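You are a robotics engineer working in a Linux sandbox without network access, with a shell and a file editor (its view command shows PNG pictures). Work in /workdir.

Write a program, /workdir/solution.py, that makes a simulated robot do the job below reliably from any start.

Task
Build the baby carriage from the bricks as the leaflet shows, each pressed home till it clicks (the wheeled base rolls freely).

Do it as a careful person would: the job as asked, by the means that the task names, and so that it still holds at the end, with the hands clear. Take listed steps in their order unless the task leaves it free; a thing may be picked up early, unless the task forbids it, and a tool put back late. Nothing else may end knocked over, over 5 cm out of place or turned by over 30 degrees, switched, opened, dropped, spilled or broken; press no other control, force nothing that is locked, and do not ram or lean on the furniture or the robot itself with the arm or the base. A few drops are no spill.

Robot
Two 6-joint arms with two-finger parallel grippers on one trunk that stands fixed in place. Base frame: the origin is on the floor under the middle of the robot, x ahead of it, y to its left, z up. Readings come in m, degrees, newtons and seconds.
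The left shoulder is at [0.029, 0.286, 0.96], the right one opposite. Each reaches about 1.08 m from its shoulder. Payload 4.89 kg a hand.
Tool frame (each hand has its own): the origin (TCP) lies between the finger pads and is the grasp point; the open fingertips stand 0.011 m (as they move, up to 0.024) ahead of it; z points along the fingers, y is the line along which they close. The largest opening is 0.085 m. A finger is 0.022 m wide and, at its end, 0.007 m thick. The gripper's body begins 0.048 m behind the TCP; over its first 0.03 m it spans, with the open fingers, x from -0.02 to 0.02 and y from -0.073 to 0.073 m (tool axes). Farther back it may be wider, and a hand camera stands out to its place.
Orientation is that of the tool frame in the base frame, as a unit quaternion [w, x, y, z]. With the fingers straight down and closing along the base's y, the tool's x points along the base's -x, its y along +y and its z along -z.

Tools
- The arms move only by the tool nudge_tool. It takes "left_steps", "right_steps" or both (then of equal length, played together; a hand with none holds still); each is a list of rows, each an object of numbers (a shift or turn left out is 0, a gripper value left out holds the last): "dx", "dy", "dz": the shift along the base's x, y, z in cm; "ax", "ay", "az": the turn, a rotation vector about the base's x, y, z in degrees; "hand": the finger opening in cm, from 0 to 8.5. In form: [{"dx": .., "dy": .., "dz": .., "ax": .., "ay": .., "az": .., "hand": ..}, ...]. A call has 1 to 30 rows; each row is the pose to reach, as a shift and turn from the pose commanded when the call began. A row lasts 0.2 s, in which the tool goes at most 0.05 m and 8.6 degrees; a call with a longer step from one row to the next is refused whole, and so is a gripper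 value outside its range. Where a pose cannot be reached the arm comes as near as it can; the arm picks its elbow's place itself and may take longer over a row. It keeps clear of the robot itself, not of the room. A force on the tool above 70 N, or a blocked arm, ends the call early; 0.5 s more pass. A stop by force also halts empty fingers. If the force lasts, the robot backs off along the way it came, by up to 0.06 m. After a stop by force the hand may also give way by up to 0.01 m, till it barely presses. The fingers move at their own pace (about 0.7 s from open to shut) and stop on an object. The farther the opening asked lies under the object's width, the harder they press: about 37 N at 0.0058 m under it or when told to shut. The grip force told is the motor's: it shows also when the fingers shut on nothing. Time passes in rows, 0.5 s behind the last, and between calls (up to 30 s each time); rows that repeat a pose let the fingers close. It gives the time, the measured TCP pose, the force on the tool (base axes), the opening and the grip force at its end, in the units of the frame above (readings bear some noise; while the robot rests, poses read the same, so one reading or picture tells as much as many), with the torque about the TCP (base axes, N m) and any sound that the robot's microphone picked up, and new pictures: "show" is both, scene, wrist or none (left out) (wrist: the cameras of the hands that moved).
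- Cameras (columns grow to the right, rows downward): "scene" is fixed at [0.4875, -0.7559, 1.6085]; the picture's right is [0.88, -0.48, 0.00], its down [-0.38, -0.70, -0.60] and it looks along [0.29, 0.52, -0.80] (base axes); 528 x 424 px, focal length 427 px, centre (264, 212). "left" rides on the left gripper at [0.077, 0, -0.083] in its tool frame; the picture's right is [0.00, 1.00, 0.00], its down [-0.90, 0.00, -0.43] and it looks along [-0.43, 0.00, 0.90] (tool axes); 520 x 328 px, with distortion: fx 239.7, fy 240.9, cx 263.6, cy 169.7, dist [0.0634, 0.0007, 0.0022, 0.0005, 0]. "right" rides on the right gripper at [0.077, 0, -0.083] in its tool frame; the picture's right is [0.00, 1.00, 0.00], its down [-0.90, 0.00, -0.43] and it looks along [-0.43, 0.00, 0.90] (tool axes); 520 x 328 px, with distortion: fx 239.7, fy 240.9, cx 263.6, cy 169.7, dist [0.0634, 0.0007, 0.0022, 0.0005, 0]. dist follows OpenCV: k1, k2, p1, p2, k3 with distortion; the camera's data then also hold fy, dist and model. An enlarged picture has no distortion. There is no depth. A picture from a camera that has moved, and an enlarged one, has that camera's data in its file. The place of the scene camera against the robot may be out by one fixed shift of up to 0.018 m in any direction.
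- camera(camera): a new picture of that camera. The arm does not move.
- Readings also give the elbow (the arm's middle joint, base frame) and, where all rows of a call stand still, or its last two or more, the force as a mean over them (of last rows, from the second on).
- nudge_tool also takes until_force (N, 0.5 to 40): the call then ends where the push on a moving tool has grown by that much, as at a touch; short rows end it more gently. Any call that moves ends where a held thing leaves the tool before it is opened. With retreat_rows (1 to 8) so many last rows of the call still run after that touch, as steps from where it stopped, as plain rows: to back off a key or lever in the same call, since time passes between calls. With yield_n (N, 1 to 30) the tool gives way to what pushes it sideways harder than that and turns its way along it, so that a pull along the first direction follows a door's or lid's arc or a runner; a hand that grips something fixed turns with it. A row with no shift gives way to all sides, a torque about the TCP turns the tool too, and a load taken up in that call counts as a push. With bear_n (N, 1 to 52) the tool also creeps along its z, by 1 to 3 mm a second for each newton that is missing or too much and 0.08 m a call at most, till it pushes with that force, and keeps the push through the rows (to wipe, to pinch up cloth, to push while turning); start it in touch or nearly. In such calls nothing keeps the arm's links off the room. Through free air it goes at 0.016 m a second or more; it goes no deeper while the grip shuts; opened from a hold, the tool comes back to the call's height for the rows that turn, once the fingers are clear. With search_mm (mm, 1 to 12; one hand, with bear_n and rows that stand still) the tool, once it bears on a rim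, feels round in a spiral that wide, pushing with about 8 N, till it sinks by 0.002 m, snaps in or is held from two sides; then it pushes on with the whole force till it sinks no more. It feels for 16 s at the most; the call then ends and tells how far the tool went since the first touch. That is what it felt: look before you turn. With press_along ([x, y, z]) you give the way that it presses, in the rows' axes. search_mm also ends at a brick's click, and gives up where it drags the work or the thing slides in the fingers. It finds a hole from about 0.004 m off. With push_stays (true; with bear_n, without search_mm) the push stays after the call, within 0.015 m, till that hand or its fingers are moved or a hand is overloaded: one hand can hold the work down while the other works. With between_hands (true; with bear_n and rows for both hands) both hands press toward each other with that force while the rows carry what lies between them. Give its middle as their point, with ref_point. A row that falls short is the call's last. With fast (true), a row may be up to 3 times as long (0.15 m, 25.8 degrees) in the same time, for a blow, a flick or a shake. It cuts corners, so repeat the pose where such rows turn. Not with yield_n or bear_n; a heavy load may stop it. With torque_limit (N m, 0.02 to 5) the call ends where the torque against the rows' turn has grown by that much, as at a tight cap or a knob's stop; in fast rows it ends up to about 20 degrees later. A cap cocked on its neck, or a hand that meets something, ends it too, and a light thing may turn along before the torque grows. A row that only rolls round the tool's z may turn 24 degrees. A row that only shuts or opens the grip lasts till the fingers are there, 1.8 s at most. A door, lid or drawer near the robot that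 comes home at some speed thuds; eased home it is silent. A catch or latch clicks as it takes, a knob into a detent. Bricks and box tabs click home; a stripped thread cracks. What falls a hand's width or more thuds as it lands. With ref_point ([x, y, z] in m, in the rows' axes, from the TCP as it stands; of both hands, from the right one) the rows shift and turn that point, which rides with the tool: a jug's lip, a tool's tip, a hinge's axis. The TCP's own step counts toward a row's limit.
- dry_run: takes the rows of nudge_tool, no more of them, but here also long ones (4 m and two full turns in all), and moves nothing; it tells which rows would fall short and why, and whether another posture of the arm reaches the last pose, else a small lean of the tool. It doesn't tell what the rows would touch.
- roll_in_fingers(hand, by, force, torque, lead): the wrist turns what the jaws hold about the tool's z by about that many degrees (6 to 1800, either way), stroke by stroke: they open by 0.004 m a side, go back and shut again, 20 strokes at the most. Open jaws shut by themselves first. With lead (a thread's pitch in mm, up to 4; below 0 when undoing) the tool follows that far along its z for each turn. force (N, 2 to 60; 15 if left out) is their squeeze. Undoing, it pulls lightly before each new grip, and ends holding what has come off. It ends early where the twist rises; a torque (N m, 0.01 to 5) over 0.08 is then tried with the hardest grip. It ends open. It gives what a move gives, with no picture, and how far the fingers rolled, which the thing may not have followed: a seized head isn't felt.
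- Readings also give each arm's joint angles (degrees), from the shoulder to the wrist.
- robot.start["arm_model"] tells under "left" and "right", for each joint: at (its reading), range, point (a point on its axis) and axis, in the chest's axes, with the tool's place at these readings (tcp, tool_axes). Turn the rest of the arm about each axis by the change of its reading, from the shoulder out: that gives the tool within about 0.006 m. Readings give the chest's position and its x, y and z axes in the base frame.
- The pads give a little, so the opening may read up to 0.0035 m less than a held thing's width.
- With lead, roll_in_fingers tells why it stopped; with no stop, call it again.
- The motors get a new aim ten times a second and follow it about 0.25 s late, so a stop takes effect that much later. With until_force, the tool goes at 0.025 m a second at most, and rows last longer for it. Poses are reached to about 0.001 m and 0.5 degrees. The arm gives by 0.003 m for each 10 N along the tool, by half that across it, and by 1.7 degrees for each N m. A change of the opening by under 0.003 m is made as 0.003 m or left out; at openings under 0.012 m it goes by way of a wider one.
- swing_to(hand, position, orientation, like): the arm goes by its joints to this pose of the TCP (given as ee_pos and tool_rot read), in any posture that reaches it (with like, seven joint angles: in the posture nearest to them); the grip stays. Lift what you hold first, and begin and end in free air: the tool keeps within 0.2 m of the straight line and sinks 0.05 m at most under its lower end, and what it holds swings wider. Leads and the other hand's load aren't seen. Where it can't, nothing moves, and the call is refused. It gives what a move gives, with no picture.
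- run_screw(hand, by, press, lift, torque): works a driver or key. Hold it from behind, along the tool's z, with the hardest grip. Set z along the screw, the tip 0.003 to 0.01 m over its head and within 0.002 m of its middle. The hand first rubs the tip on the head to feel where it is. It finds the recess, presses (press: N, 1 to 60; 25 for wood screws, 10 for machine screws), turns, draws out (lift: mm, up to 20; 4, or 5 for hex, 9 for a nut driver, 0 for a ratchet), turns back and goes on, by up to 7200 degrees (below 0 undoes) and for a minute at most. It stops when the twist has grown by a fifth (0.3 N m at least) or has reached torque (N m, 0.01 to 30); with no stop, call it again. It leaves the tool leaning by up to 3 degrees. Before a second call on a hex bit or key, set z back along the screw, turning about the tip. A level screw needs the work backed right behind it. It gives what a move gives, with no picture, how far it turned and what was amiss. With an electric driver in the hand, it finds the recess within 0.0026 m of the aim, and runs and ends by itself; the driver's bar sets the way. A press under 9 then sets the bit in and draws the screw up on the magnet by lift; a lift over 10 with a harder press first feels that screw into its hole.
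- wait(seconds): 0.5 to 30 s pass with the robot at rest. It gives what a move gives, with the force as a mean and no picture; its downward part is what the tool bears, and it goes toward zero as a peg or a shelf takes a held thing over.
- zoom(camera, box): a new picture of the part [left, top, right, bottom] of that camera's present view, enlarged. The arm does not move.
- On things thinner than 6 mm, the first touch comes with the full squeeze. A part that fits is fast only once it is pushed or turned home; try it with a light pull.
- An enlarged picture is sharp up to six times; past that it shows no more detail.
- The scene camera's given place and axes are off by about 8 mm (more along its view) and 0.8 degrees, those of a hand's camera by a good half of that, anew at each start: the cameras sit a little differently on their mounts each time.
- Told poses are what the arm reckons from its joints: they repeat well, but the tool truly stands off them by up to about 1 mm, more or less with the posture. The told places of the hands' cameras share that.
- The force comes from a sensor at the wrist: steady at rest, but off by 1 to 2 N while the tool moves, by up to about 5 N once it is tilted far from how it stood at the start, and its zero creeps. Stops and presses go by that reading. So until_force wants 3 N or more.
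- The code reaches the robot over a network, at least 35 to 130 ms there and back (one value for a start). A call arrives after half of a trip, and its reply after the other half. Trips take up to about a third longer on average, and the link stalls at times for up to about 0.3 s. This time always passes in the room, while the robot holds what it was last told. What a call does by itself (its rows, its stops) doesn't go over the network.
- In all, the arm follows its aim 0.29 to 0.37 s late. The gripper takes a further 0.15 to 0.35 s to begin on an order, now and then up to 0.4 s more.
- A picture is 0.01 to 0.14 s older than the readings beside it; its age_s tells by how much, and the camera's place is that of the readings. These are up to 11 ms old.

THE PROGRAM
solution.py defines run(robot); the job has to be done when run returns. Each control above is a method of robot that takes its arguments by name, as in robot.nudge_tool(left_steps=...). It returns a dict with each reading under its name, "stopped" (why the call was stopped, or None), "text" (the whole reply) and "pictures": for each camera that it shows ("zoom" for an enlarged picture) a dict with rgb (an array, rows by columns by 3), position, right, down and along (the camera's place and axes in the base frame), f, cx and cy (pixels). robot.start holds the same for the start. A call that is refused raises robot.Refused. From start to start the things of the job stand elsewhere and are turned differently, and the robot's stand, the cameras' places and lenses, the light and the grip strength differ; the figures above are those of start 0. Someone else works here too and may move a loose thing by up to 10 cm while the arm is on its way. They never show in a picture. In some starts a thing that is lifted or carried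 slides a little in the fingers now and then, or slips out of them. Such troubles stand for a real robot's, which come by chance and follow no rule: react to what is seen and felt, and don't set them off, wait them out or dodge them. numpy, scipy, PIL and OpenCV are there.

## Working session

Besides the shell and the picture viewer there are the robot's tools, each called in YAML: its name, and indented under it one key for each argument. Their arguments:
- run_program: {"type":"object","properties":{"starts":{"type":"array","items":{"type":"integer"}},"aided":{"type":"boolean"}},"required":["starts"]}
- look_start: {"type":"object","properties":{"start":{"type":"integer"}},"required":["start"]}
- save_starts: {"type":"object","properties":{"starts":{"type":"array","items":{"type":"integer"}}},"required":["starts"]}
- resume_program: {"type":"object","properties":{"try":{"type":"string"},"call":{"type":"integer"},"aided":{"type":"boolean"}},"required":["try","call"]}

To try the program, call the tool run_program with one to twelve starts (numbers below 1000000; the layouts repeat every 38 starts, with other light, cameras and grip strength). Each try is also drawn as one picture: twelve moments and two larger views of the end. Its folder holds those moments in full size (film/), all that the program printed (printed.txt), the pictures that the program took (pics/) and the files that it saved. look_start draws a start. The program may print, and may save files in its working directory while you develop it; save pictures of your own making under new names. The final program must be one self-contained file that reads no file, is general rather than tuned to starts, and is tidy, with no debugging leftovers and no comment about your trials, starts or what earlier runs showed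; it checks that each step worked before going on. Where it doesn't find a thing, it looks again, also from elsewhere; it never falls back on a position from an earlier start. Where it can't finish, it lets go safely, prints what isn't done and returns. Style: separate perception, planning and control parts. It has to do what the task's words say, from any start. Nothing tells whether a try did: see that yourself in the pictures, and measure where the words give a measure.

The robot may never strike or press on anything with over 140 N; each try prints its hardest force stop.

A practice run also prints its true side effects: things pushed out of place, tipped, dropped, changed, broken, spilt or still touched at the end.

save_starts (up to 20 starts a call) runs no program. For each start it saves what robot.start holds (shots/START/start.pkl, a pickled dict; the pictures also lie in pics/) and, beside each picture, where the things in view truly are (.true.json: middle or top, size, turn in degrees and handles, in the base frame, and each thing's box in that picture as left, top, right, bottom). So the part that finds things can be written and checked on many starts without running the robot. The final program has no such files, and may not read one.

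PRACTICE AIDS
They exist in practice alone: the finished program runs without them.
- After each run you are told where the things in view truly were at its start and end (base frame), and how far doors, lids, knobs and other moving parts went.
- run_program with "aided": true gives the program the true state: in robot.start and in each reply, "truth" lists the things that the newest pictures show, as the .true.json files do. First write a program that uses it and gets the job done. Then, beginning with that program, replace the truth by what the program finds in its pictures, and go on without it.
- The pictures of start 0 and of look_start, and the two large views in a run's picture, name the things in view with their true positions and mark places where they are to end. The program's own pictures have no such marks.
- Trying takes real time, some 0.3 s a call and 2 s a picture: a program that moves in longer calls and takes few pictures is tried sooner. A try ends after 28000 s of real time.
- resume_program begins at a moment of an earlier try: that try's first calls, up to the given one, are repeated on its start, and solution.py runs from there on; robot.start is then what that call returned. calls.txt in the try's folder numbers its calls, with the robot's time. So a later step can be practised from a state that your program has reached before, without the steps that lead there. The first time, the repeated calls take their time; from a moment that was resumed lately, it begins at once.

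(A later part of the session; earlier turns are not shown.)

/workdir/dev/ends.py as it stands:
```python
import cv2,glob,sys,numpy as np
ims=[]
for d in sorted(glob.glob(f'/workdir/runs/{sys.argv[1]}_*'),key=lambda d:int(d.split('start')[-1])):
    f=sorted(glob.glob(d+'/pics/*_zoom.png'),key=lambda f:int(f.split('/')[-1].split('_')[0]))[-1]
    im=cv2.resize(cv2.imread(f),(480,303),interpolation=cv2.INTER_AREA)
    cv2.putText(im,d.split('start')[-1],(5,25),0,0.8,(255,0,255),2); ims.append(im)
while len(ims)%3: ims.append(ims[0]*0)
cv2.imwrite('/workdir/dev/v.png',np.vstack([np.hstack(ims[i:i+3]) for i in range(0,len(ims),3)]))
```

View /workdir/dev/v.png

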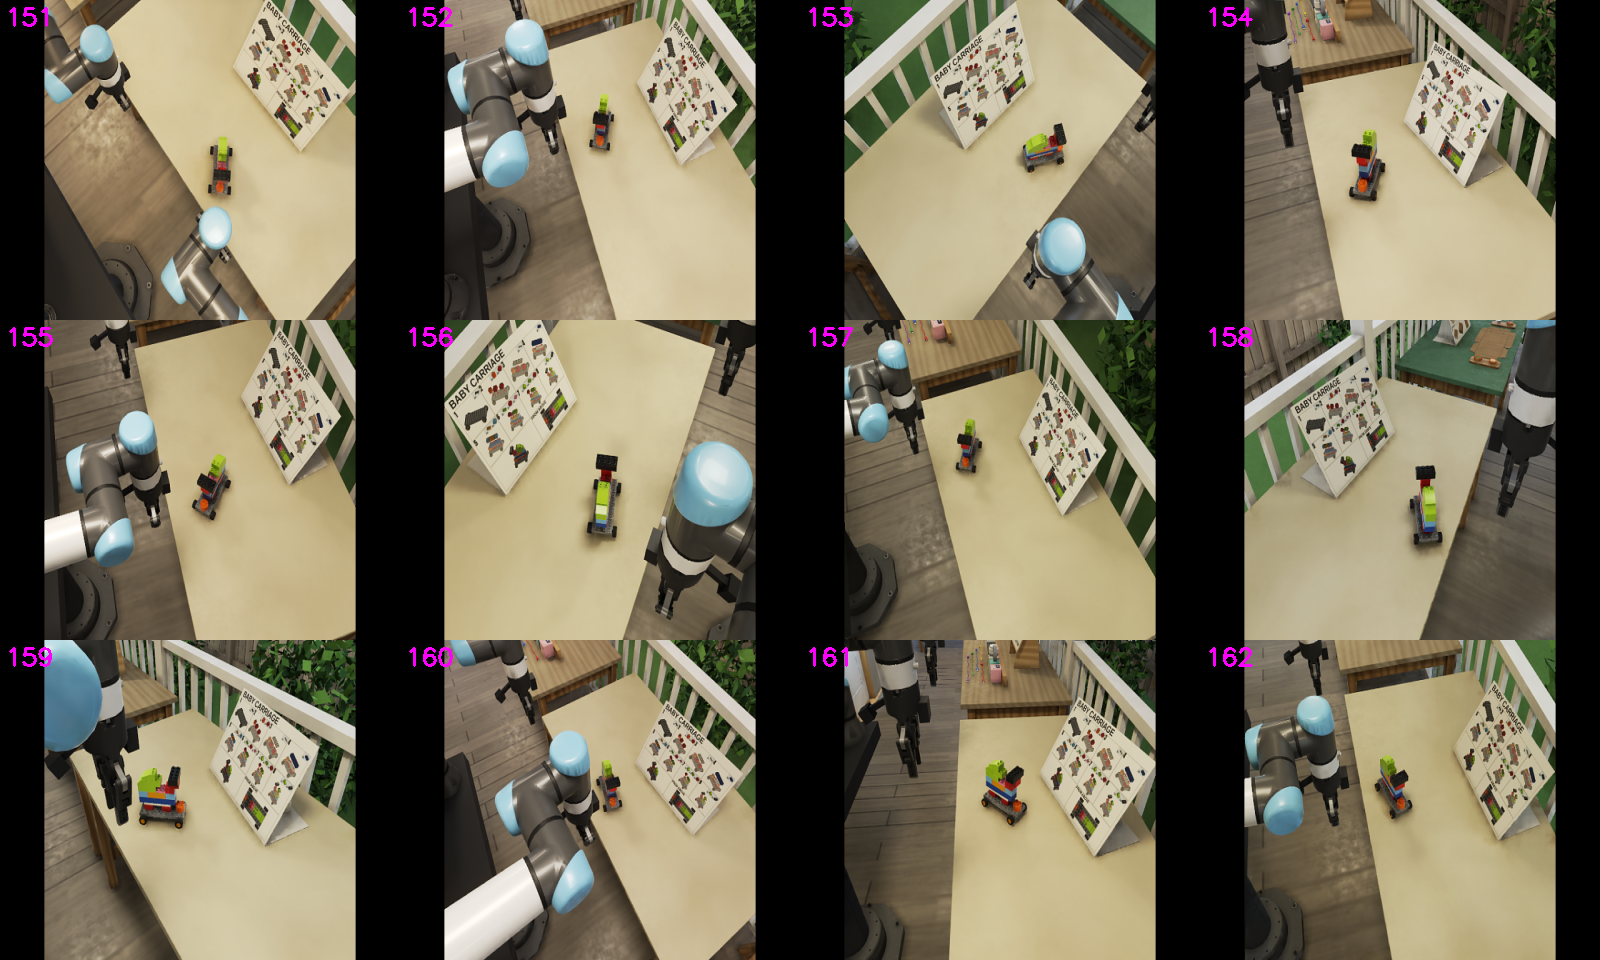

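View /workdir/dev/leaf.png

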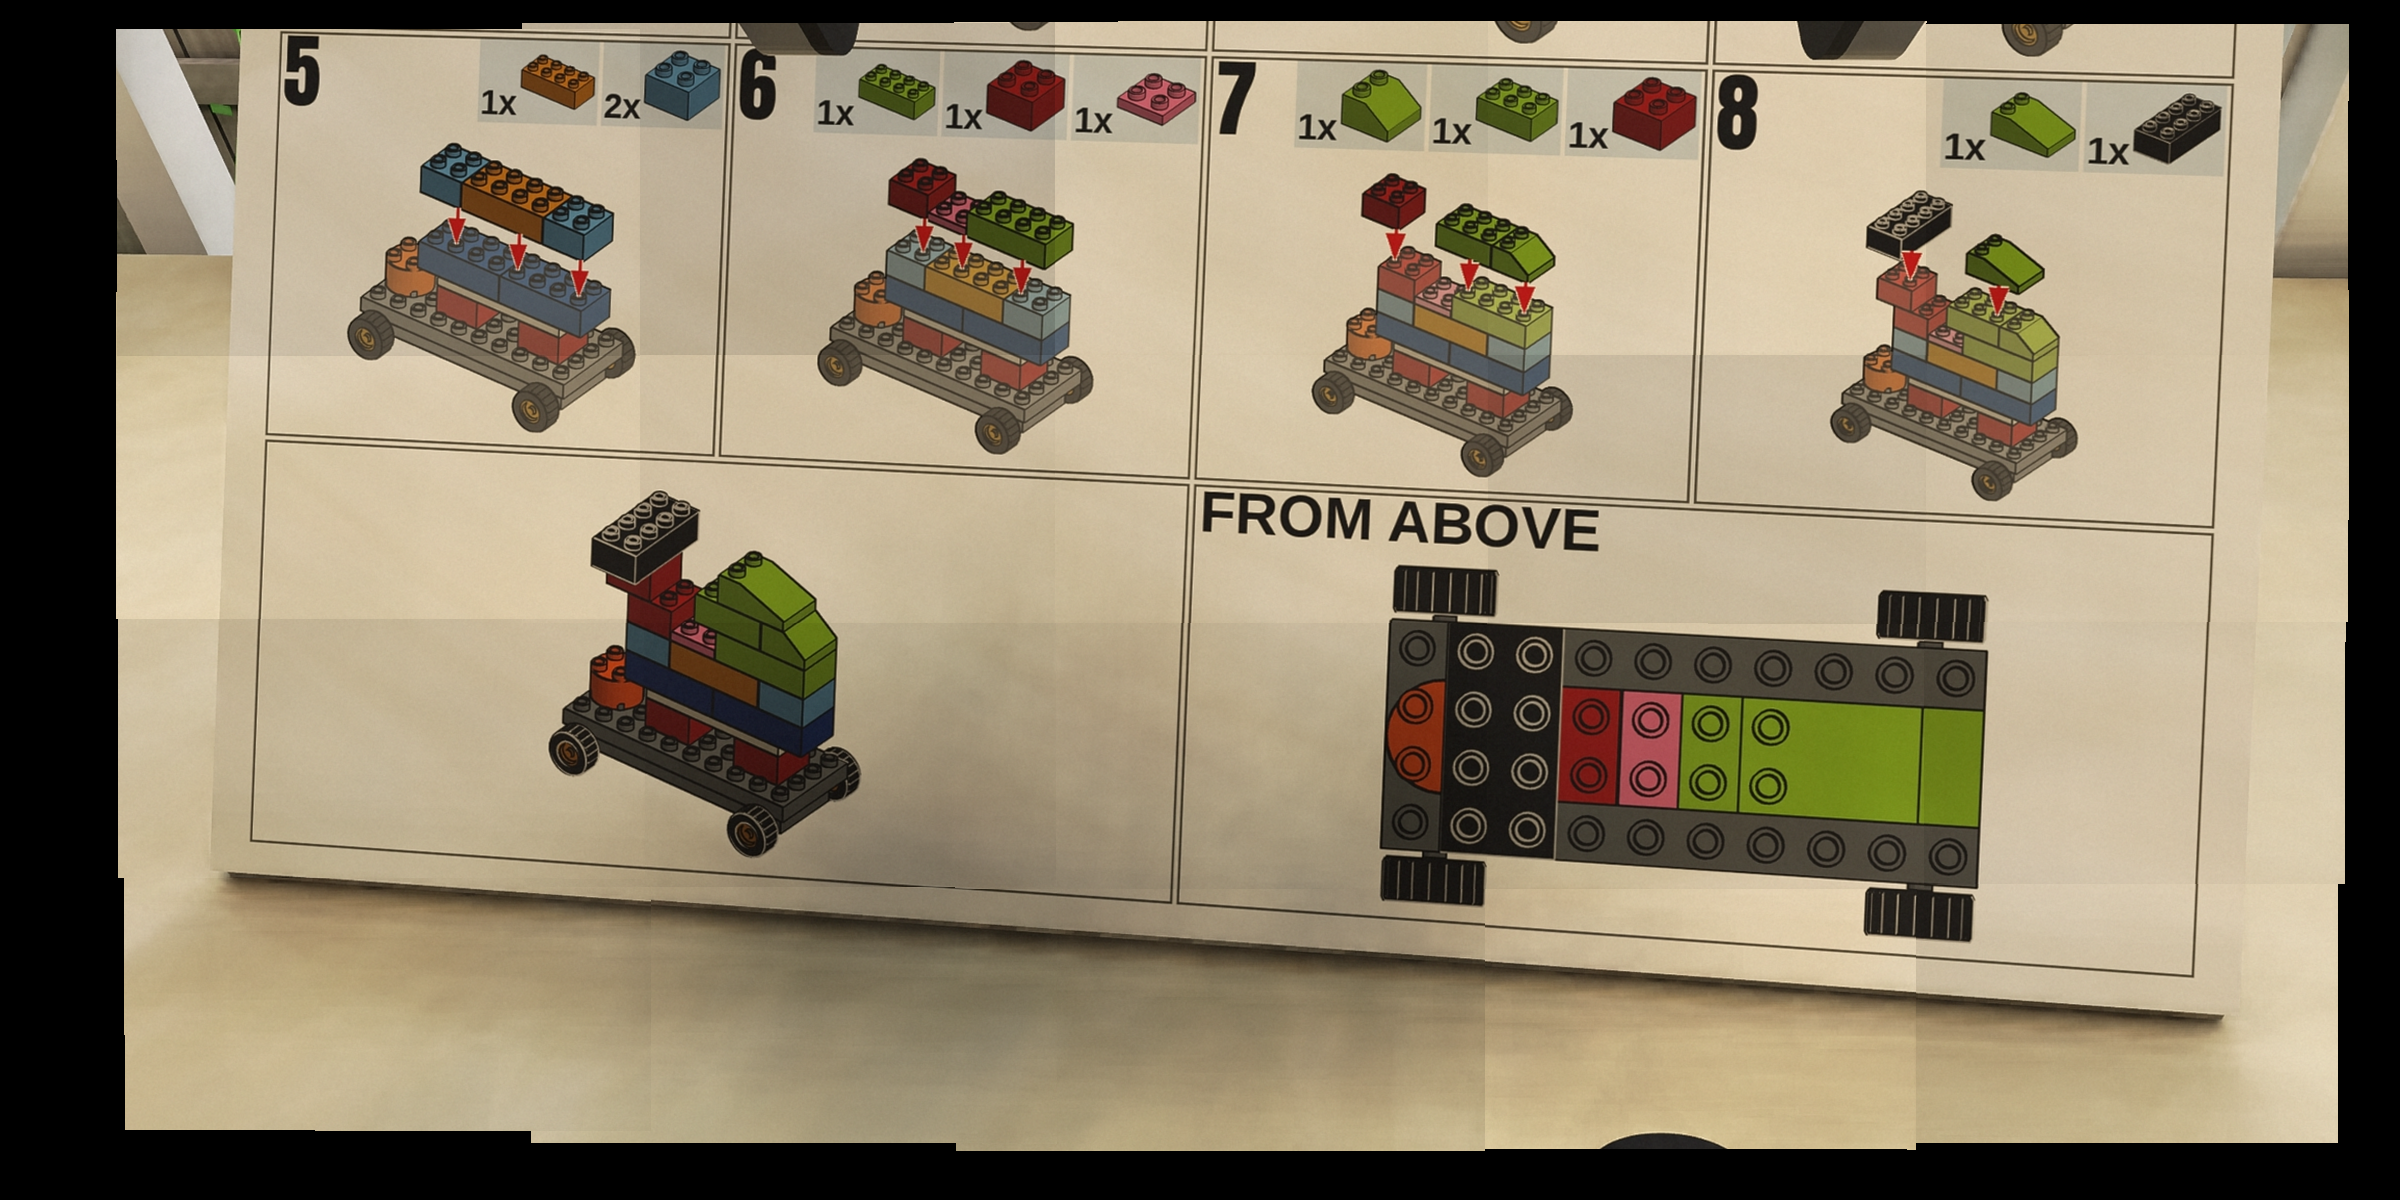

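run_program:
  starts: [163,164,165,166,167,168,169,170,171,172,173,174]

```text
start 163: the program ran to its end; ended at 851 s after 513 calls; force stops 0; side effects: none; picture: runs/044_start163/film.png
truly, at the start (base frame, m): grey wheeled base middle [0.789, 0.067, 0.758], turned -4.0 degrees; red two-by-two brick middle [0.66, -0.083, 0.752], turned -34.0 degrees; red two-by-two brick middle [0.789, -0.042, 0.752], turned 179.0 degrees; orange round brick middle [0.675, 0.384, 0.752], turned 168.0 degrees; white two-by-six building plate middle [0.76, -0.196, 0.745], turned -60.0 degrees; blue two-by-four brick middle [0.691, 0.187, 0.752], turned 6.0 degrees; blue two-by-four brick middle [0.633, -0.319, 0.752], turned 69.0 degrees; light blue two-by-two brick middle [0.807, 0.32, 0.752], turned -170.0 degrees; yellow two-by-four brick middle [0.914, 0.32, 0.752], turned 46.0 degrees; light blue two-by-two brick middle [0.92, -0.161, 0.752], turned 47.0 degrees; pink two-by-two building plate middle [0.85, 0.418, 0.745], turned 167.0 degrees; red two-by-two brick middle [0.777, 0.229, 0.752], turned 81.0 degrees; light green two-by-four brick middle [0.902, 0.227, 0.752], turned -115.0 degrees; red two-by-two brick middle [0.738, -0.382, 0.752], turned 72.0 degrees; light green two-by-three brick middle [0.692, 0.316, 0.752], turned -78.0 degrees; light green two-by-two sloped brick middle [0.849, -0.108, 0.752], turned -97.0 degrees
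truly, at the end (base frame, m): grey wheeled base middle [0.721, 0.042, 0.758], turned -104.0 degrees; red two-by-two brick middle [0.709, -0.005, 0.867], turned 166.0 degrees; red two-by-two brick middle [0.713, 0.011, 0.848], turned 76.0 degrees; orange round brick middle [0.705, -0.02, 0.784], turned 76.0 degrees; white two-by-six building plate middle [0.725, 0.058, 0.797], turned 76.0 degrees; blue two-by-four brick middle [0.717, 0.027, 0.809], turned -104.0 degrees; blue two-by-four brick middle [0.732, 0.089, 0.809], turned 76.0 degrees; light blue two-by-two brick middle [0.713, 0.011, 0.829], turned 76.0 degrees; yellow two-by-four brick middle [0.725, 0.058, 0.829], turned 76.0 degrees; light blue two-by-two brick middle [0.736, 0.104, 0.829], turned 76.0 degrees; pink two-by-two building plate middle [0.721, 0.042, 0.841], turned 76.0 degrees; red two-by-two brick middle [0.717, 0.027, 0.784], turned -14.0 degrees; light green two-by-four brick middle [0.733, 0.089, 0.848], turned -104.0 degrees; red two-by-two brick middle [0.732, 0.089, 0.784], turned 166.0 degrees; light green two-by-three brick middle [0.727, 0.066, 0.867], turned 76.0 degrees; light green two-by-two sloped brick middle [0.737, 0.104, 0.867], turned 76.0 degrees
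moving the wheeled base
moving the green 2x3 slope
the carriage is built

start 164: the program ran to its end; ended at 875 s after 519 calls; force stops 0; side effects: none; picture: runs/044_start164/film.png
truly, at the start (base frame, m): grey wheeled base middle [0.89, -0.135, 0.758], turned -128.0 degrees; red two-by-two brick middle [0.942, -0.401, 0.752], turned -118.0 degrees; red two-by-two brick middle [0.861, -0.357, 0.752], turned 96.0 degrees; orange round brick middle [0.643, 0.201, 0.752], turned -150.0 degrees; white two-by-six building plate middle [0.697, -0.457, 0.745], turned 119.0 degrees; blue two-by-four brick middle [0.738, 0.271, 0.752], turned 67.0 degrees; blue two-by-four brick middle [0.673, -0.222, 0.752], turned -75.0 degrees; light blue two-by-two brick middle [0.692, 0.064, 0.752], turned 1.0 degrees; yellow two-by-four brick middle [0.953, 0.14, 0.752], turned 106.0 degrees; light blue two-by-two brick middle [0.738, -0.123, 0.752], turned 14.0 degrees; pink two-by-two building plate middle [0.784, 0.42, 0.745], turned 0.0 degrees; red two-by-two brick middle [0.84, 0.271, 0.752], turned -56.0 degrees; light green two-by-four brick middle [0.667, -0.016, 0.752], turned 82.0 degrees; red two-by-two brick middle [0.74, -0.233, 0.752], turned -77.0 degrees; light green two-by-three brick middle [0.835, 0.032, 0.752], turned 107.0 degrees; light green two-by-two sloped brick middle [0.783, -0.351, 0.752], turned -97.0 degrees
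truly, at the end (base frame, m): grey wheeled base middle [0.743, -0.075, 0.758], turned -122.0 degrees; red two-by-two brick middle [0.718, -0.116, 0.867], turned 148.0 degrees; red two-by-two brick middle [0.769, -0.034, 0.784], turned 148.0 degrees; orange round brick middle [0.709, -0.129, 0.784], turned 58.0 degrees; white two-by-six building plate middle [0.752, -0.061, 0.797], turned -122.0 degrees; blue two-by-four brick middle [0.735, -0.088, 0.809], turned -122.0 degrees; blue two-by-four brick middle [0.769, -0.034, 0.809], turned 58.0 degrees; light blue two-by-two brick middle [0.727, -0.102, 0.829], turned -122.0 degrees; yellow two-by-four brick middle [0.752, -0.061, 0.829], turned -122.0 degrees; light blue two-by-two brick middle [0.777, -0.021, 0.829], turned 58.0 degrees; pink two-by-two building plate middle [0.744, -0.075, 0.841], turned -122.0 degrees; red two-by-two brick middle [0.727, -0.102, 0.848], turned 148.0 degrees; light green two-by-four brick middle [0.769, -0.034, 0.848], turned -122.0 degrees; red two-by-two brick middle [0.735, -0.088, 0.784], turned 148.0 degrees; light green two-by-three brick middle [0.756, -0.055, 0.867], turned -122.0 degrees; light green two-by-two sloped brick middle [0.778, -0.021, 0.867], turned 58.0 degrees
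moving the light blue 2x2 brick
moving the wheeled base
moving the yellow 2x4 brick
moving the green 2x3 brick
the carriage is built

start 165: the program ran to its end; ended at 844 s after 523 calls; force stops 0; side effects: none; picture: runs/044_start165/film.png
truly, at the start (base frame, m): grey wheeled base middle [0.873, 0.053, 0.758], turned 76.0 degrees; red two-by-two brick middle [0.865, -0.13, 0.752], turned 121.0 degrees; red two-by-two brick middle [0.694, -0.391, 0.752], turned -164.0 degrees; orange round brick middle [0.683, 0.474, 0.752], turned -85.0 degrees; white two-by-six building plate middle [0.708, -0.134, 0.745], turned -11.0 degrees; blue two-by-four brick middle [0.615, 0.424, 0.752], turned -43.0 degrees; blue two-by-four brick middle [0.741, -0.248, 0.752], turned -42.0 degrees; light blue two-by-two brick middle [0.845, 0.509, 0.752], turned 101.0 degrees; yellow two-by-four brick middle [0.744, 0.19, 0.752], turned -34.0 degrees; light blue two-by-two brick middle [0.622, -0.242, 0.752], turned 72.0 degrees; pink two-by-two building plate middle [0.866, 0.265, 0.745], turned -151.0 degrees; red two-by-two brick middle [0.747, 0.264, 0.752], turned 84.0 degrees; light green two-by-four brick middle [0.704, 0.353, 0.752], turned 179.0 degrees; red two-by-two brick middle [0.842, -0.225, 0.752], turned 148.0 degrees; light green two-by-three brick middle [0.885, 0.344, 0.752], turned -45.0 degrees; light green two-by-two sloped brick middle [0.633, -0.411, 0.752], turned -98.0 degrees
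truly, at the end (base frame, m): grey wheeled base middle [0.762, -0.002, 0.758], turned 76.0 degrees; red two-by-two brick middle [0.751, -0.049, 0.867], turned -14.0 degrees; red two-by-two brick middle [0.773, 0.045, 0.784], turned -104.0 degrees; orange round brick middle [0.746, -0.064, 0.784], turned 166.0 degrees; white two-by-six building plate middle [0.766, 0.014, 0.797], turned 76.0 degrees; blue two-by-four brick middle [0.773, 0.045, 0.809], turned 76.0 degrees; blue two-by-four brick middle [0.758, -0.017, 0.809], turned -104.0 degrees; light blue two-by-two brick middle [0.754, -0.033, 0.829], turned -14.0 degrees; yellow two-by-four brick middle [0.766, 0.014, 0.829], turned 76.0 degrees; light blue two-by-two brick middle [0.777, 0.06, 0.829], turned 166.0 degrees; pink two-by-two building plate middle [0.762, -0.002, 0.841], turned 76.0 degrees; red two-by-two brick middle [0.758, -0.017, 0.784], turned -14.0 degrees; light green two-by-four brick middle [0.774, 0.045, 0.848], turned -104.0 degrees; red two-by-two brick middle [0.754, -0.033, 0.848], turned 76.0 degrees; light green two-by-three brick middle [0.768, 0.021, 0.867], turned 76.0 degrees; light green two-by-two sloped brick middle [0.778, 0.06, 0.867], turned 76.0 degrees
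moving the wheeled base
moving the white 2x6 plate
the carriage is built

start 166: the program ran to its end; ended at 862 s after 540 calls; force stops 0; side effects: none; picture: runs/044_start166/film.png
truly, at the start (base frame, m): grey wheeled base middle [0.871, 0.049, 0.758], turned -94.0 degrees; red two-by-two brick middle [0.744, -0.42, 0.752], turned 160.0 degrees; red two-by-two brick middle [0.772, 0.141, 0.752], turned -17.0 degrees; orange round brick middle [0.77, 0.217, 0.752], turned 137.0 degrees; white two-by-six building plate middle [0.679, -0.337, 0.745], turned -86.0 degrees; blue two-by-four brick middle [0.733, 0.348, 0.752], turned -44.0 degrees; blue two-by-four brick middle [0.761, -0.118, 0.752], turned -9.0 degrees; light blue two-by-two brick middle [0.708, 0.185, 0.752], turned -58.0 degrees; yellow two-by-four brick middle [0.932, 0.433, 0.752], turned 147.0 degrees; light blue two-by-two brick middle [0.807, -0.172, 0.752], turned 179.0 degrees; pink two-by-two building plate middle [0.69, 0.044, 0.745], turned -59.0 degrees; red two-by-two brick middle [0.769, 0.456, 0.752], turned -41.0 degrees; light green two-by-four brick middle [0.634, 0.227, 0.752], turned -114.0 degrees; red two-by-two brick middle [0.934, -0.102, 0.752], turned -56.0 degrees; light green two-by-three brick middle [0.815, 0.294, 0.752], turned 75.0 degrees; light green two-by-two sloped brick middle [0.708, -0.251, 0.752], turned -125.0 degrees
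truly, at the end (base frame, m): grey wheeled base middle [0.759, -0.001, 0.758], turned -103.0 degrees; red two-by-two brick middle [0.77, 0.045, 0.784], turned -103.0 degrees; red two-by-two brick middle [0.755, -0.017, 0.784], turned -103.0 degrees; orange round brick middle [0.744, -0.064, 0.784], turned 77.0 degrees; white two-by-six building plate middle [0.763, 0.014, 0.797], turned 77.0 degrees; blue two-by-four brick middle [0.755, -0.017, 0.809], turned -103.0 degrees; blue two-by-four brick middle [0.77, 0.045, 0.809], turned 77.0 degrees; light blue two-by-two brick middle [0.774, 0.061, 0.829], turned -13.0 degrees; yellow two-by-four brick middle [0.763, 0.014, 0.829], turned -103.0 degrees; light blue two-by-two brick middle [0.752, -0.033, 0.829], turned 77.0 degrees; pink two-by-two building plate middle [0.759, -0.001, 0.841], turned -13.0 degrees; red two-by-two brick middle [0.752, -0.033, 0.848], turned 167.0 degrees; light green two-by-four brick middle [0.77, 0.045, 0.848], turned -103.0 degrees; red two-by-two brick middle [0.748, -0.048, 0.867], turned 167.0 degrees; light green two-by-three brick middle [0.765, 0.022, 0.867], turned 77.0 degrees; light green two-by-two sloped brick middle [0.774, 0.061, 0.867], turned 77.0 degrees
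moving the wheeled base
moving the pink 2x2 plate
moving the blue 2x4 brick
moving the red 2x2 brick
the carriage is built

start 167: the program ran to its end; ended at 863 s after 534 calls; force stops 0; side effects: none; picture: runs/044_start167/film.png
truly, at the start (base frame, m): grey wheeled base middle [0.75, -0.03, 0.758], turned -158.0 degrees; red two-by-two brick middle [0.783, -0.212, 0.752], turned 97.0 degrees; red two-by-two brick middle [0.957, -0.002, 0.752], turned 63.0 degrees; orange round brick middle [0.845, 0.081, 0.752], turned -129.0 degrees; white two-by-six building plate middle [0.903, -0.094, 0.745], turned 83.0 degrees; blue two-by-four brick middle [0.927, 0.366, 0.752], turned 41.0 degrees; blue two-by-four brick middle [0.928, -0.192, 0.752], turned 24.0 degrees; light blue two-by-two brick middle [0.721, 0.204, 0.752], turned -1.0 degrees; yellow two-by-four brick middle [0.824, 0.433, 0.752], turned -61.0 degrees; light blue two-by-two brick middle [0.937, -0.348, 0.752], turned 61.0 degrees; pink two-by-two building plate middle [0.855, 0.283, 0.745], turned 143.0 degrees; red two-by-two brick middle [0.821, 0.554, 0.752], turned 150.0 degrees; light green two-by-four brick middle [0.701, 0.416, 0.752], turned 73.0 degrees; red two-by-two brick middle [0.909, 0.098, 0.752], turned -120.0 degrees; light green two-by-three brick middle [0.972, 0.143, 0.752], turned 61.0 degrees; light green two-by-two sloped brick middle [0.688, -0.183, 0.752], turned 158.0 degrees
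truly, at the end (base frame, m): grey wheeled base middle [0.759, -0.017, 0.758], turned -104.0 degrees; red two-by-two brick middle [0.755, -0.032, 0.784], turned -14.0 degrees; red two-by-two brick middle [0.748, -0.063, 0.867], turned 166.0 degrees; orange round brick middle [0.743, -0.079, 0.784], turned 166.0 degrees; white two-by-six building plate middle [0.763, -0.001, 0.797], turned 76.0 degrees; blue two-by-four brick middle [0.755, -0.032, 0.809], turned -104.0 degrees; blue two-by-four brick middle [0.771, 0.03, 0.809], turned 76.0 degrees; light blue two-by-two brick middle [0.752, -0.048, 0.829], turned -104.0 degrees; yellow two-by-four brick middle [0.763, -0.001, 0.829], turned 76.0 degrees; light blue two-by-two brick middle [0.775, 0.045, 0.829], turned 166.0 degrees; pink two-by-two building plate middle [0.76, -0.017, 0.841], turned 76.0 degrees; red two-by-two brick middle [0.771, 0.03, 0.784], turned 166.0 degrees; light green two-by-four brick middle [0.771, 0.03, 0.848], turned 76.0 degrees; red two-by-two brick middle [0.752, -0.048, 0.848], turned 166.0 degrees; light green two-by-three brick middle [0.766, 0.006, 0.867], turned -104.0 degrees; light green two-by-two sloped brick middle [0.776, 0.045, 0.867], turned 76.0 degrees
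moving the wheeled base
moving the green 2x3 brick
moving the red 2x2 brick
the carriage is built

start 168: the program ran to its end; ended at 1034 s after 607 calls; force stops 0; side effects: none; picture: runs/044_start168/film.png
truly, at the start (base frame, m): grey wheeled base middle [0.901, -0.148, 0.758], turned 93.0 degrees; red two-by-two brick middle [0.71, -0.364, 0.752], turned -175.0 degrees; red two-by-two brick middle [0.709, -0.309, 0.752], turned -89.0 degrees; orange round brick middle [0.732, 0.281, 0.752], turned -23.0 degrees; white two-by-six building plate middle [0.684, -0.165, 0.745], turned 68.0 degrees; blue two-by-four brick middle [0.64, 0.15, 0.752], turned 107.0 degrees; blue two-by-four brick middle [0.79, -0.124, 0.752], turned 25.0 degrees; light blue two-by-two brick middle [0.883, 0.058, 0.752], turned -82.0 degrees; yellow two-by-four brick middle [0.923, 0.175, 0.752], turned 172.0 degrees; light blue two-by-two brick middle [0.682, -0.521, 0.752], turned 109.0 degrees; pink two-by-two building plate middle [0.81, 0.176, 0.745], turned 56.0 degrees; red two-by-two brick middle [0.887, -0.019, 0.752], turned 124.0 degrees; light green two-by-four brick middle [0.728, 0.036, 0.752], turned 34.0 degrees; red two-by-two brick middle [0.912, -0.268, 0.752], turned -155.0 degrees; light green two-by-three brick middle [0.784, -0.054, 0.752], turned -37.0 degrees; light green two-by-two sloped brick middle [0.864, -0.404, 0.752], turned -90.0 degrees
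truly, at the end (base frame, m): grey wheeled base middle [0.721, 0.003, 0.758], turned 59.0 degrees; red two-by-two brick middle [0.712, -0.011, 0.784], turned 149.0 degrees; red two-by-two brick middle [0.746, 0.044, 0.784], turned -31.0 degrees; orange round brick middle [0.688, -0.052, 0.784], turned -121.0 degrees; white two-by-six building plate middle [0.729, 0.016, 0.797], turned 59.0 degrees; blue two-by-four brick middle [0.746, 0.044, 0.809], turned -121.0 degrees; blue two-by-four brick middle [0.713, -0.011, 0.809], turned -121.0 degrees; light blue two-by-two brick middle [0.754, 0.057, 0.829], turned -31.0 degrees; yellow two-by-four brick middle [0.729, 0.016, 0.829], turned -121.0 degrees; light blue two-by-two brick middle [0.704, -0.025, 0.828], turned -31.0 degrees; pink two-by-two building plate middle [0.721, 0.002, 0.841], turned -31.0 degrees; red two-by-two brick middle [0.696, -0.039, 0.867], turned -31.0 degrees; light green two-by-four brick middle [0.746, 0.043, 0.848], turned 59.0 degrees; red two-by-two brick middle [0.705, -0.025, 0.848], turned 59.0 degrees; light green two-by-three brick middle [0.734, 0.023, 0.867], turned -121.0 degrees; light green two-by-two sloped brick middle [0.754, 0.057, 0.867], turned 59.0 degrees
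looking for: red 2x2 brick
looking for: red 2x2 brick
moving the green 2x4 brick
moving the wheeled base
moving the red 2x2 brick
moving the green 2x3 slope
trouble: the black 2x4 brick slipped out of the fingers
the carriage is built

start 169: the program ran to its end; ended at 881 s after 576 calls; force stops 0; side effects: none; picture: runs/044_start169/film.png
truly, at the start (base frame, m): grey wheeled base middle [0.719, 0.12, 0.758], turned -4.0 degrees; red two-by-two brick middle [0.692, -0.237, 0.752], turned 129.0 degrees; red two-by-two brick middle [0.945, -0.085, 0.752], turned -151.0 degrees; orange round brick middle [0.606, 0.25, 0.752], turned -20.0 degrees; white two-by-six building plate middle [0.846, -0.115, 0.745], turned -10.0 degrees; blue two-by-four brick middle [0.976, 0.409, 0.752], turned -101.0 degrees; blue two-by-four brick middle [0.698, 0.005, 0.752], turned -115.0 degrees; light blue two-by-two brick middle [0.708, 0.312, 0.752], turned -55.0 degrees; yellow two-by-four brick middle [0.92, 0.016, 0.752], turned -109.0 degrees; light blue two-by-two brick middle [0.846, -0.026, 0.752], turned -128.0 degrees; pink two-by-two building plate middle [0.912, 0.29, 0.745], turned -62.0 degrees; red two-by-two brick middle [0.827, 0.263, 0.752], turned -93.0 degrees; light green two-by-four brick middle [0.673, 0.377, 0.752], turned -165.0 degrees; red two-by-two brick middle [0.683, -0.162, 0.752], turned 108.0 degrees; light green two-by-three brick middle [0.949, 0.132, 0.752], turned 146.0 degrees; light green two-by-two sloped brick middle [0.65, -0.332, 0.752], turned -7.0 degrees
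truly, at the end (base frame, m): grey wheeled base middle [0.745, 0.076, 0.758], turned -42.0 degrees; red two-by-two brick middle [0.769, 0.054, 0.848], turned 48.0 degrees; red two-by-two brick middle [0.781, 0.044, 0.867], turned 138.0 degrees; orange round brick middle [0.792, 0.033, 0.784], turned -42.0 degrees; white two-by-six building plate middle [0.734, 0.087, 0.797], turned 137.0 degrees; blue two-by-four brick middle [0.71, 0.108, 0.809], turned -42.0 degrees; blue two-by-four brick middle [0.757, 0.065, 0.809], turned 137.0 degrees; light blue two-by-two brick middle [0.769, 0.054, 0.828], turned -132.0 degrees; yellow two-by-four brick middle [0.734, 0.087, 0.829], turned -42.0 degrees; light blue two-by-two brick middle [0.698, 0.119, 0.829], turned -42.0 degrees; pink two-by-two building plate middle [0.745, 0.076, 0.841], turned -132.0 degrees; red two-by-two brick middle [0.757, 0.065, 0.784], turned -132.0 degrees; light green two-by-four brick middle [0.71, 0.109, 0.848], turned -43.0 degrees; red two-by-two brick middle [0.71, 0.108, 0.784], turned -132.0 degrees; light green two-by-three brick middle [0.728, 0.092, 0.867], turned -42.0 degrees; light green two-by-two sloped brick middle [0.698, 0.119, 0.867], turned 137.0 degrees
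moving the wheeled base
moving the blue 2x4 brick
moving the yellow 2x4 brick
trouble: the fingers did not close on the yellow 2x4 brick
trouble: the green 2x4 brick slipped out of the fingers
moving the green 2x3 brick
moving the red 2x2 brick
the carriage is built

start 170: the program ran to its end; ended at 973 s after 652 calls; force stops 0; side effects: none; picture: runs/044_start170/film.png
truly, at the start (base frame, m): grey wheeled base middle [0.714, -0.176, 0.758], turned -37.0 degrees; red two-by-two brick middle [0.882, -0.376, 0.752], turned 124.0 degrees; red two-by-two brick middle [0.739, 0.05, 0.752], turned -108.0 degrees; orange round brick middle [0.716, -0.024, 0.752], turned 159.0 degrees; white two-by-six building plate middle [0.864, -0.198, 0.745], turned 51.0 degrees; blue two-by-four brick middle [0.704, 0.12, 0.752], turned -5.0 degrees; blue two-by-four brick middle [0.768, -0.522, 0.752], turned 21.0 degrees; light blue two-by-two brick middle [0.73, 0.249, 0.752], turned -52.0 degrees; yellow two-by-four brick middle [0.89, -0.029, 0.752], turned 130.0 degrees; light blue two-by-two brick middle [0.679, -0.431, 0.752], turned 1.0 degrees; pink two-by-two building plate middle [0.661, 0.394, 0.745], turned -51.0 degrees; red two-by-two brick middle [0.858, 0.381, 0.752], turned 58.0 degrees; light green two-by-four brick middle [0.973, 0.32, 0.752], turned -1.0 degrees; red two-by-two brick middle [0.77, -0.38, 0.752], turned 42.0 degrees; light green two-by-three brick middle [0.741, 0.323, 0.752], turned 176.0 degrees; light green two-by-two sloped brick middle [0.663, -0.565, 0.752], turned 138.0 degrees
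truly, at the end (base frame, m): grey wheeled base middle [0.703, -0.119, 0.758], turned -120.0 degrees; red two-by-two brick middle [0.68, -0.161, 0.867], turned -30.0 degrees; red two-by-two brick middle [0.695, -0.133, 0.784], turned 150.0 degrees; orange round brick middle [0.671, -0.174, 0.784], turned -30.0 degrees; white two-by-six building plate middle [0.711, -0.105, 0.797], turned 60.0 degrees; blue two-by-four brick middle [0.695, -0.133, 0.809], turned -120.0 degrees; blue two-by-four brick middle [0.727, -0.077, 0.809], turned 60.0 degrees; light blue two-by-two brick middle [0.736, -0.064, 0.829], turned -30.0 degrees; yellow two-by-four brick middle [0.712, -0.105, 0.829], turned -120.0 degrees; light blue two-by-two brick middle [0.687, -0.147, 0.829], turned -120.0 degrees; pink two-by-two building plate middle [0.704, -0.119, 0.841], turned 150.0 degrees; red two-by-two brick middle [0.727, -0.077, 0.784], turned 150.0 degrees; light green two-by-four brick middle [0.728, -0.077, 0.848], turned 60.0 degrees; red two-by-two brick middle [0.688, -0.147, 0.848], turned -30.0 degrees; light green two-by-three brick middle [0.716, -0.098, 0.867], turned -120.0 degrees; light green two-by-two sloped brick middle [0.736, -0.064, 0.867], turned 60.0 degrees
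moving the orange round brick
trouble: the fingers did not close on the orange round brick
moving the orange round brick
moving the wheeled base
moving the yellow 2x4 brick
moving the green 2x2 slope
moving the green 2x3 slope
the carriage is built

start 171: the program ran to its end; ended at 811 s after 499 calls; force stops 0; side effects: none; picture: runs/044_start171/film.png
truly, at the start (base frame, m): grey wheeled base middle [0.706, -0.03, 0.758], turned 106.0 degrees; red two-by-two brick middle [0.945, -0.213, 0.752], turned 23.0 degrees; red two-by-two brick middle [0.638, -0.157, 0.752], turned -53.0 degrees; orange round brick middle [0.814, 0.014, 0.752], turned 75.0 degrees; white two-by-six building plate middle [0.661, -0.557, 0.745], turned 114.0 degrees; blue two-by-four brick middle [0.827, 0.134, 0.752], turned -34.0 degrees; blue two-by-four brick middle [0.714, -0.199, 0.752], turned -91.0 degrees; light blue two-by-two brick middle [0.717, 0.341, 0.752], turned -44.0 degrees; yellow two-by-four brick middle [0.9, -0.138, 0.752], turned -39.0 degrees; light blue two-by-two brick middle [0.924, -0.303, 0.752], turned 58.0 degrees; pink two-by-two building plate middle [0.655, 0.115, 0.745], turned 59.0 degrees; red two-by-two brick middle [0.683, 0.198, 0.752], turned -86.0 degrees; light green two-by-four brick middle [0.826, 0.305, 0.752], turned -13.0 degrees; red two-by-two brick middle [0.841, -0.238, 0.752], turned -41.0 degrees; light green two-by-three brick middle [0.928, 0.091, 0.752], turned -57.0 degrees; light green two-by-two sloped brick middle [0.671, -0.308, 0.752], turned -91.0 degrees
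truly, at the end (base frame, m): grey wheeled base middle [0.704, -0.024, 0.758], turned 106.0 degrees; red two-by-two brick middle [0.718, -0.07, 0.867], turned -74.0 degrees; red two-by-two brick middle [0.691, 0.022, 0.784], turned 106.0 degrees; orange round brick middle [0.722, -0.085, 0.784], turned 16.0 degrees; white two-by-six building plate middle [0.7, -0.008, 0.797], turned -74.0 degrees; blue two-by-four brick middle [0.709, -0.039, 0.809], turned -74.0 degrees; blue two-by-four brick middle [0.691, 0.022, 0.809], turned -74.0 degrees; light blue two-by-two brick middle [0.713, -0.055, 0.829], turned -164.0 degrees; yellow two-by-four brick middle [0.7, -0.008, 0.829], turned 106.0 degrees; light blue two-by-two brick middle [0.687, 0.038, 0.829], turned -164.0 degrees; pink two-by-two building plate middle [0.704, -0.024, 0.841], turned 16.0 degrees; red two-by-two brick middle [0.709, -0.039, 0.784], turned -164.0 degrees; light green two-by-four brick middle [0.691, 0.022, 0.848], turned 106.0 degrees; red two-by-two brick middle [0.713, -0.055, 0.848], turned -74.0 degrees; light green two-by-three brick middle [0.698, -0.001, 0.867], turned 106.0 degrees; light green two-by-two sloped brick middle [0.687, 0.038, 0.867], turned 106.0 degrees
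moving the green 2x3 brick
moving the green 2x3 slope
the carriage is built

start 172: the program ran to its end; ended at 879 s after 528 calls; force stops 0; side effects: none; picture: runs/044_start172/film.png
truly, at the start (base frame, m): grey wheeled base middle [0.783, 0.053, 0.758], turned -18.0 degrees; red two-by-two brick middle [0.75, -0.463, 0.752], turned 108.0 degrees; red two-by-two brick middle [0.629, 0.124, 0.752], turned 2.0 degrees; orange round brick middle [0.846, 0.375, 0.752], turned 106.0 degrees; white two-by-six building plate middle [0.727, -0.35, 0.745], turned -84.0 degrees; blue two-by-four brick middle [0.886, 0.495, 0.752], turned -168.0 degrees; blue two-by-four brick middle [0.86, -0.108, 0.752], turned -171.0 degrees; light blue two-by-two brick middle [0.962, 0.394, 0.752], turned -25.0 degrees; yellow two-by-four brick middle [0.84, 0.218, 0.752], turned -178.0 degrees; light blue two-by-two brick middle [0.671, -0.172, 0.752], turned -54.0 degrees; pink two-by-two building plate middle [0.816, 0.159, 0.745], turned 96.0 degrees; red two-by-two brick middle [0.891, 0.301, 0.752], turned -75.0 degrees; light green two-by-four brick middle [0.672, 0.293, 0.752], turned -82.0 degrees; red two-by-two brick middle [0.771, -0.136, 0.752], turned 12.0 degrees; light green two-by-three brick middle [0.81, 0.295, 0.752], turned 6.0 degrees; light green two-by-two sloped brick middle [0.729, -0.258, 0.752], turned -85.0 degrees
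truly, at the end (base frame, m): grey wheeled base middle [0.76, 0.063, 0.758], turned -59.0 degrees; red two-by-two brick middle [0.777, 0.036, 0.848], turned 31.0 degrees; red two-by-two brick middle [0.735, 0.104, 0.784], turned 121.0 degrees; orange round brick middle [0.793, 0.009, 0.784], turned 31.0 degrees; white two-by-six building plate middle [0.751, 0.077, 0.797], turned 121.0 degrees; blue two-by-four brick middle [0.768, 0.05, 0.809], turned 121.0 degrees; blue two-by-four brick middle [0.735, 0.104, 0.809], turned -59.0 degrees; light blue two-by-two brick middle [0.727, 0.118, 0.829], turned 122.0 degrees; yellow two-by-four brick middle [0.752, 0.077, 0.829], turned -59.0 degrees; light blue two-by-two brick middle [0.777, 0.036, 0.829], turned -149.0 degrees; pink two-by-two building plate middle [0.76, 0.064, 0.841], turned 121.0 degrees; red two-by-two brick middle [0.785, 0.023, 0.867], turned -149.0 degrees; light green two-by-four brick middle [0.735, 0.105, 0.848], turned 121.0 degrees; red two-by-two brick middle [0.768, 0.05, 0.784], turned -59.0 degrees; light green two-by-three brick middle [0.748, 0.084, 0.867], turned 121.0 degrees; light green two-by-two sloped brick middle [0.727, 0.118, 0.867], turned 121.0 degrees
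moving the wheeled base
trouble: the fingers did not close on the white 2x6 plate
moving the pink 2x2 plate
the carriage is built

start 173: the program ran to its end; ended at 864 s after 532 calls; force stops 0; side effects: none; picture: runs/044_start173/film.png
truly, at the start (base frame, m): grey wheeled base middle [0.934, -0.088, 0.758], turned 57.0 degrees; red two-by-two brick middle [0.76, -0.303, 0.752], turned -141.0 degrees; red two-by-two brick middle [0.719, -0.455, 0.752], turned -44.0 degrees; orange round brick middle [0.859, 0.368, 0.752], turned 18.0 degrees; white two-by-six building plate middle [0.772, -0.208, 0.745], turned 47.0 degrees; blue two-by-four brick middle [0.948, 0.391, 0.752], turned 89.0 degrees; blue two-by-four brick middle [0.662, -0.179, 0.752], turned 92.0 degrees; light blue two-by-two brick middle [0.742, 0.034, 0.752], turned 23.0 degrees; yellow two-by-four brick middle [0.654, 0.011, 0.752], turned 9.0 degrees; light blue two-by-two brick middle [0.641, -0.264, 0.752], turned 56.0 degrees; pink two-by-two building plate middle [0.837, 0.051, 0.745], turned -134.0 degrees; red two-by-two brick middle [0.671, 0.386, 0.752], turned 80.0 degrees; light green two-by-four brick middle [0.742, 0.169, 0.752], turned -58.0 degrees; red two-by-two brick middle [0.681, -0.518, 0.752], turned -120.0 degrees; light green two-by-three brick middle [0.766, 0.253, 0.752], turned 179.0 degrees; light green two-by-two sloped brick middle [0.833, -0.386, 0.752], turned 168.0 degrees
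truly, at the end (base frame, m): grey wheeled base middle [0.757, -0.057, 0.758], turned 43.0 degrees; red two-by-two brick middle [0.722, -0.091, 0.867], turned 43.0 degrees; red two-by-two brick middle [0.734, -0.08, 0.848], turned -137.0 degrees; orange round brick middle [0.71, -0.101, 0.784], turned -137.0 degrees; white two-by-six building plate middle [0.769, -0.046, 0.797], turned 43.0 degrees; blue two-by-four brick middle [0.792, -0.024, 0.809], turned 43.0 degrees; blue two-by-four brick middle [0.745, -0.068, 0.809], turned -137.0 degrees; light blue two-by-two brick middle [0.804, -0.013, 0.829], turned 133.0 degrees; yellow two-by-four brick middle [0.769, -0.046, 0.829], turned 43.0 degrees; light blue two-by-two brick middle [0.734, -0.079, 0.829], turned -47.0 degrees; pink two-by-two building plate middle [0.757, -0.057, 0.841], turned 43.0 degrees; red two-by-two brick middle [0.792, -0.024, 0.784], turned 133.0 degrees; light green two-by-four brick middle [0.792, -0.025, 0.848], turned 43.0 degrees; red two-by-two brick middle [0.745, -0.068, 0.784], turned 133.0 degrees; light green two-by-three brick middle [0.775, -0.041, 0.867], turned -137.0 degrees; light green two-by-two sloped brick middle [0.804, -0.014, 0.867], turned 44.0 degrees
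moving the wheeled base
trouble: the wheeled base slipped out of the fingers
moving the wheeled base
moving the green 2x2 slope
the carriage is built

start 174: the program ran to its end; ended at 822 s after 581 calls; force stops 0; side effects: none; picture: runs/044_start174/film.png
truly, at the start (base frame, m): grey wheeled base middle [0.658, 0.037, 0.758], turned -107.0 degrees; red two-by-two brick middle [0.84, -0.213, 0.752], turned -44.0 degrees; red two-by-two brick middle [0.807, -0.124, 0.752], turned -82.0 degrees; orange round brick middle [0.726, 0.197, 0.752], turned 176.0 degrees; white two-by-six building plate middle [0.765, -0.419, 0.745], turned 35.0 degrees; blue two-by-four brick middle [0.954, -0.1, 0.752], turned 79.0 degrees; blue two-by-four brick middle [0.721, -0.254, 0.752], turned 124.0 degrees; light blue two-by-two brick middle [0.895, 0.165, 0.752], turned 151.0 degrees; yellow two-by-four brick middle [0.867, -0.046, 0.752], turned 90.0 degrees; light blue two-by-two brick middle [0.63, -0.168, 0.752], turned 10.0 degrees; pink two-by-two building plate middle [0.816, 0.045, 0.745], turned 165.0 degrees; red two-by-two brick middle [0.818, 0.241, 0.752], turned 129.0 degrees; light green two-by-four brick middle [0.727, 0.278, 0.752], turned 89.0 degrees; red two-by-two brick middle [0.634, -0.344, 0.752], turned 20.0 degrees; light green two-by-three brick middle [0.769, -0.021, 0.752], turned 80.0 degrees; light green two-by-two sloped brick middle [0.747, -0.136, 0.752], turned 99.0 degrees
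truly, at the end (base frame, m): grey wheeled base middle [0.658, 0.039, 0.758], turned -108.0 degrees; red two-by-two brick middle [0.673, 0.084, 0.784], turned -18.0 degrees; red two-by-two brick middle [0.644, -0.007, 0.867], turned 162.0 degrees; orange round brick middle [0.638, -0.022, 0.784], turned 72.0 degrees; white two-by-six building plate middle [0.663, 0.054, 0.797], turned 72.0 degrees; blue two-by-four brick middle [0.673, 0.084, 0.809], turned -108.0 degrees; blue two-by-four brick middle [0.653, 0.024, 0.809], turned 72.0 degrees; light blue two-by-two brick middle [0.678, 0.1, 0.829], turned -108.0 degrees; yellow two-by-four brick middle [0.663, 0.054, 0.829], turned 72.0 degrees; light blue two-by-two brick middle [0.649, 0.008, 0.829], turned -108.0 degrees; pink two-by-two building plate middle [0.659, 0.039, 0.841], turned 72.0 degrees; red two-by-two brick middle [0.649, 0.008, 0.848], turned -18.0 degrees; light green two-by-four brick middle [0.673, 0.084, 0.848], turned -108.0 degrees; red two-by-two brick middle [0.653, 0.024, 0.784], turned -108.0 degrees; light green two-by-three brick middle [0.666, 0.061, 0.867], turned 72.0 degrees; light green two-by-two sloped brick middle [0.678, 0.099, 0.867], turned 72.0 degrees
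trouble: the fingers did not close on the red 2x2 brick
moving the blue 2x4 brick
the carriage is built
```

```bash
cd /workdir && cmp solution.py final_v3.py && echo same && python3 -m py_compile solution.py && wc -l solution.py && python3 dev/ends.py 044; ls runs/044 | head -20
```

```text
same
2605 solution.pyls: cannot access 'runs/044': No such file or directory
```

```bash
cd /workdir && ls runs | tail -30; cat dev/ends.py; ls -la dev/v.png
```

```text
040_start148
040_start149
040_start150
041_start140
042_start19
042_start3
043_start151
043_start152
043_start153
043_start154
043_start155
043_start156
043_start157
043_start158
043_start159
043_start160
043_start161
043_start162
044_start163
044_start164
044_start165
044_start166
044_start167
044_start168
044_start169
044_start170
044_start171
044_start172
044_start173
044_start174
import cv2,glob,sys,numpy as np
ims=[]
for d in sorted(glob.glob(f'/workdir/runs/{sys.argv[1]}_*'),key=lambda d:int(d.split('start')[-1])):
    f=sorted(glob.glob(d+'/pics/*_zoom.png'),key=lambda f:int(f.split('/')[-1].split('_')[0]))[-1]
    im=cv2.resize(cv2.imread(f),(480,303),interpolation=cv2.INTER_AREA)
    cv2.putText(im,d.split('start')[-1],(5,25),0,0.8,(255,0,255),2); ims.append(im)
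while len(ims)%3: ims.append(ims[0]*0)
cv2.imwrite('/workdir/dev/v.png',np.vstack([np.hstack(ims[i:i+3]) for i in range(0,len(ims),3)]))
-rw-r--r-- 1 agent agent 2306149 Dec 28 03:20 dev/v.png
```

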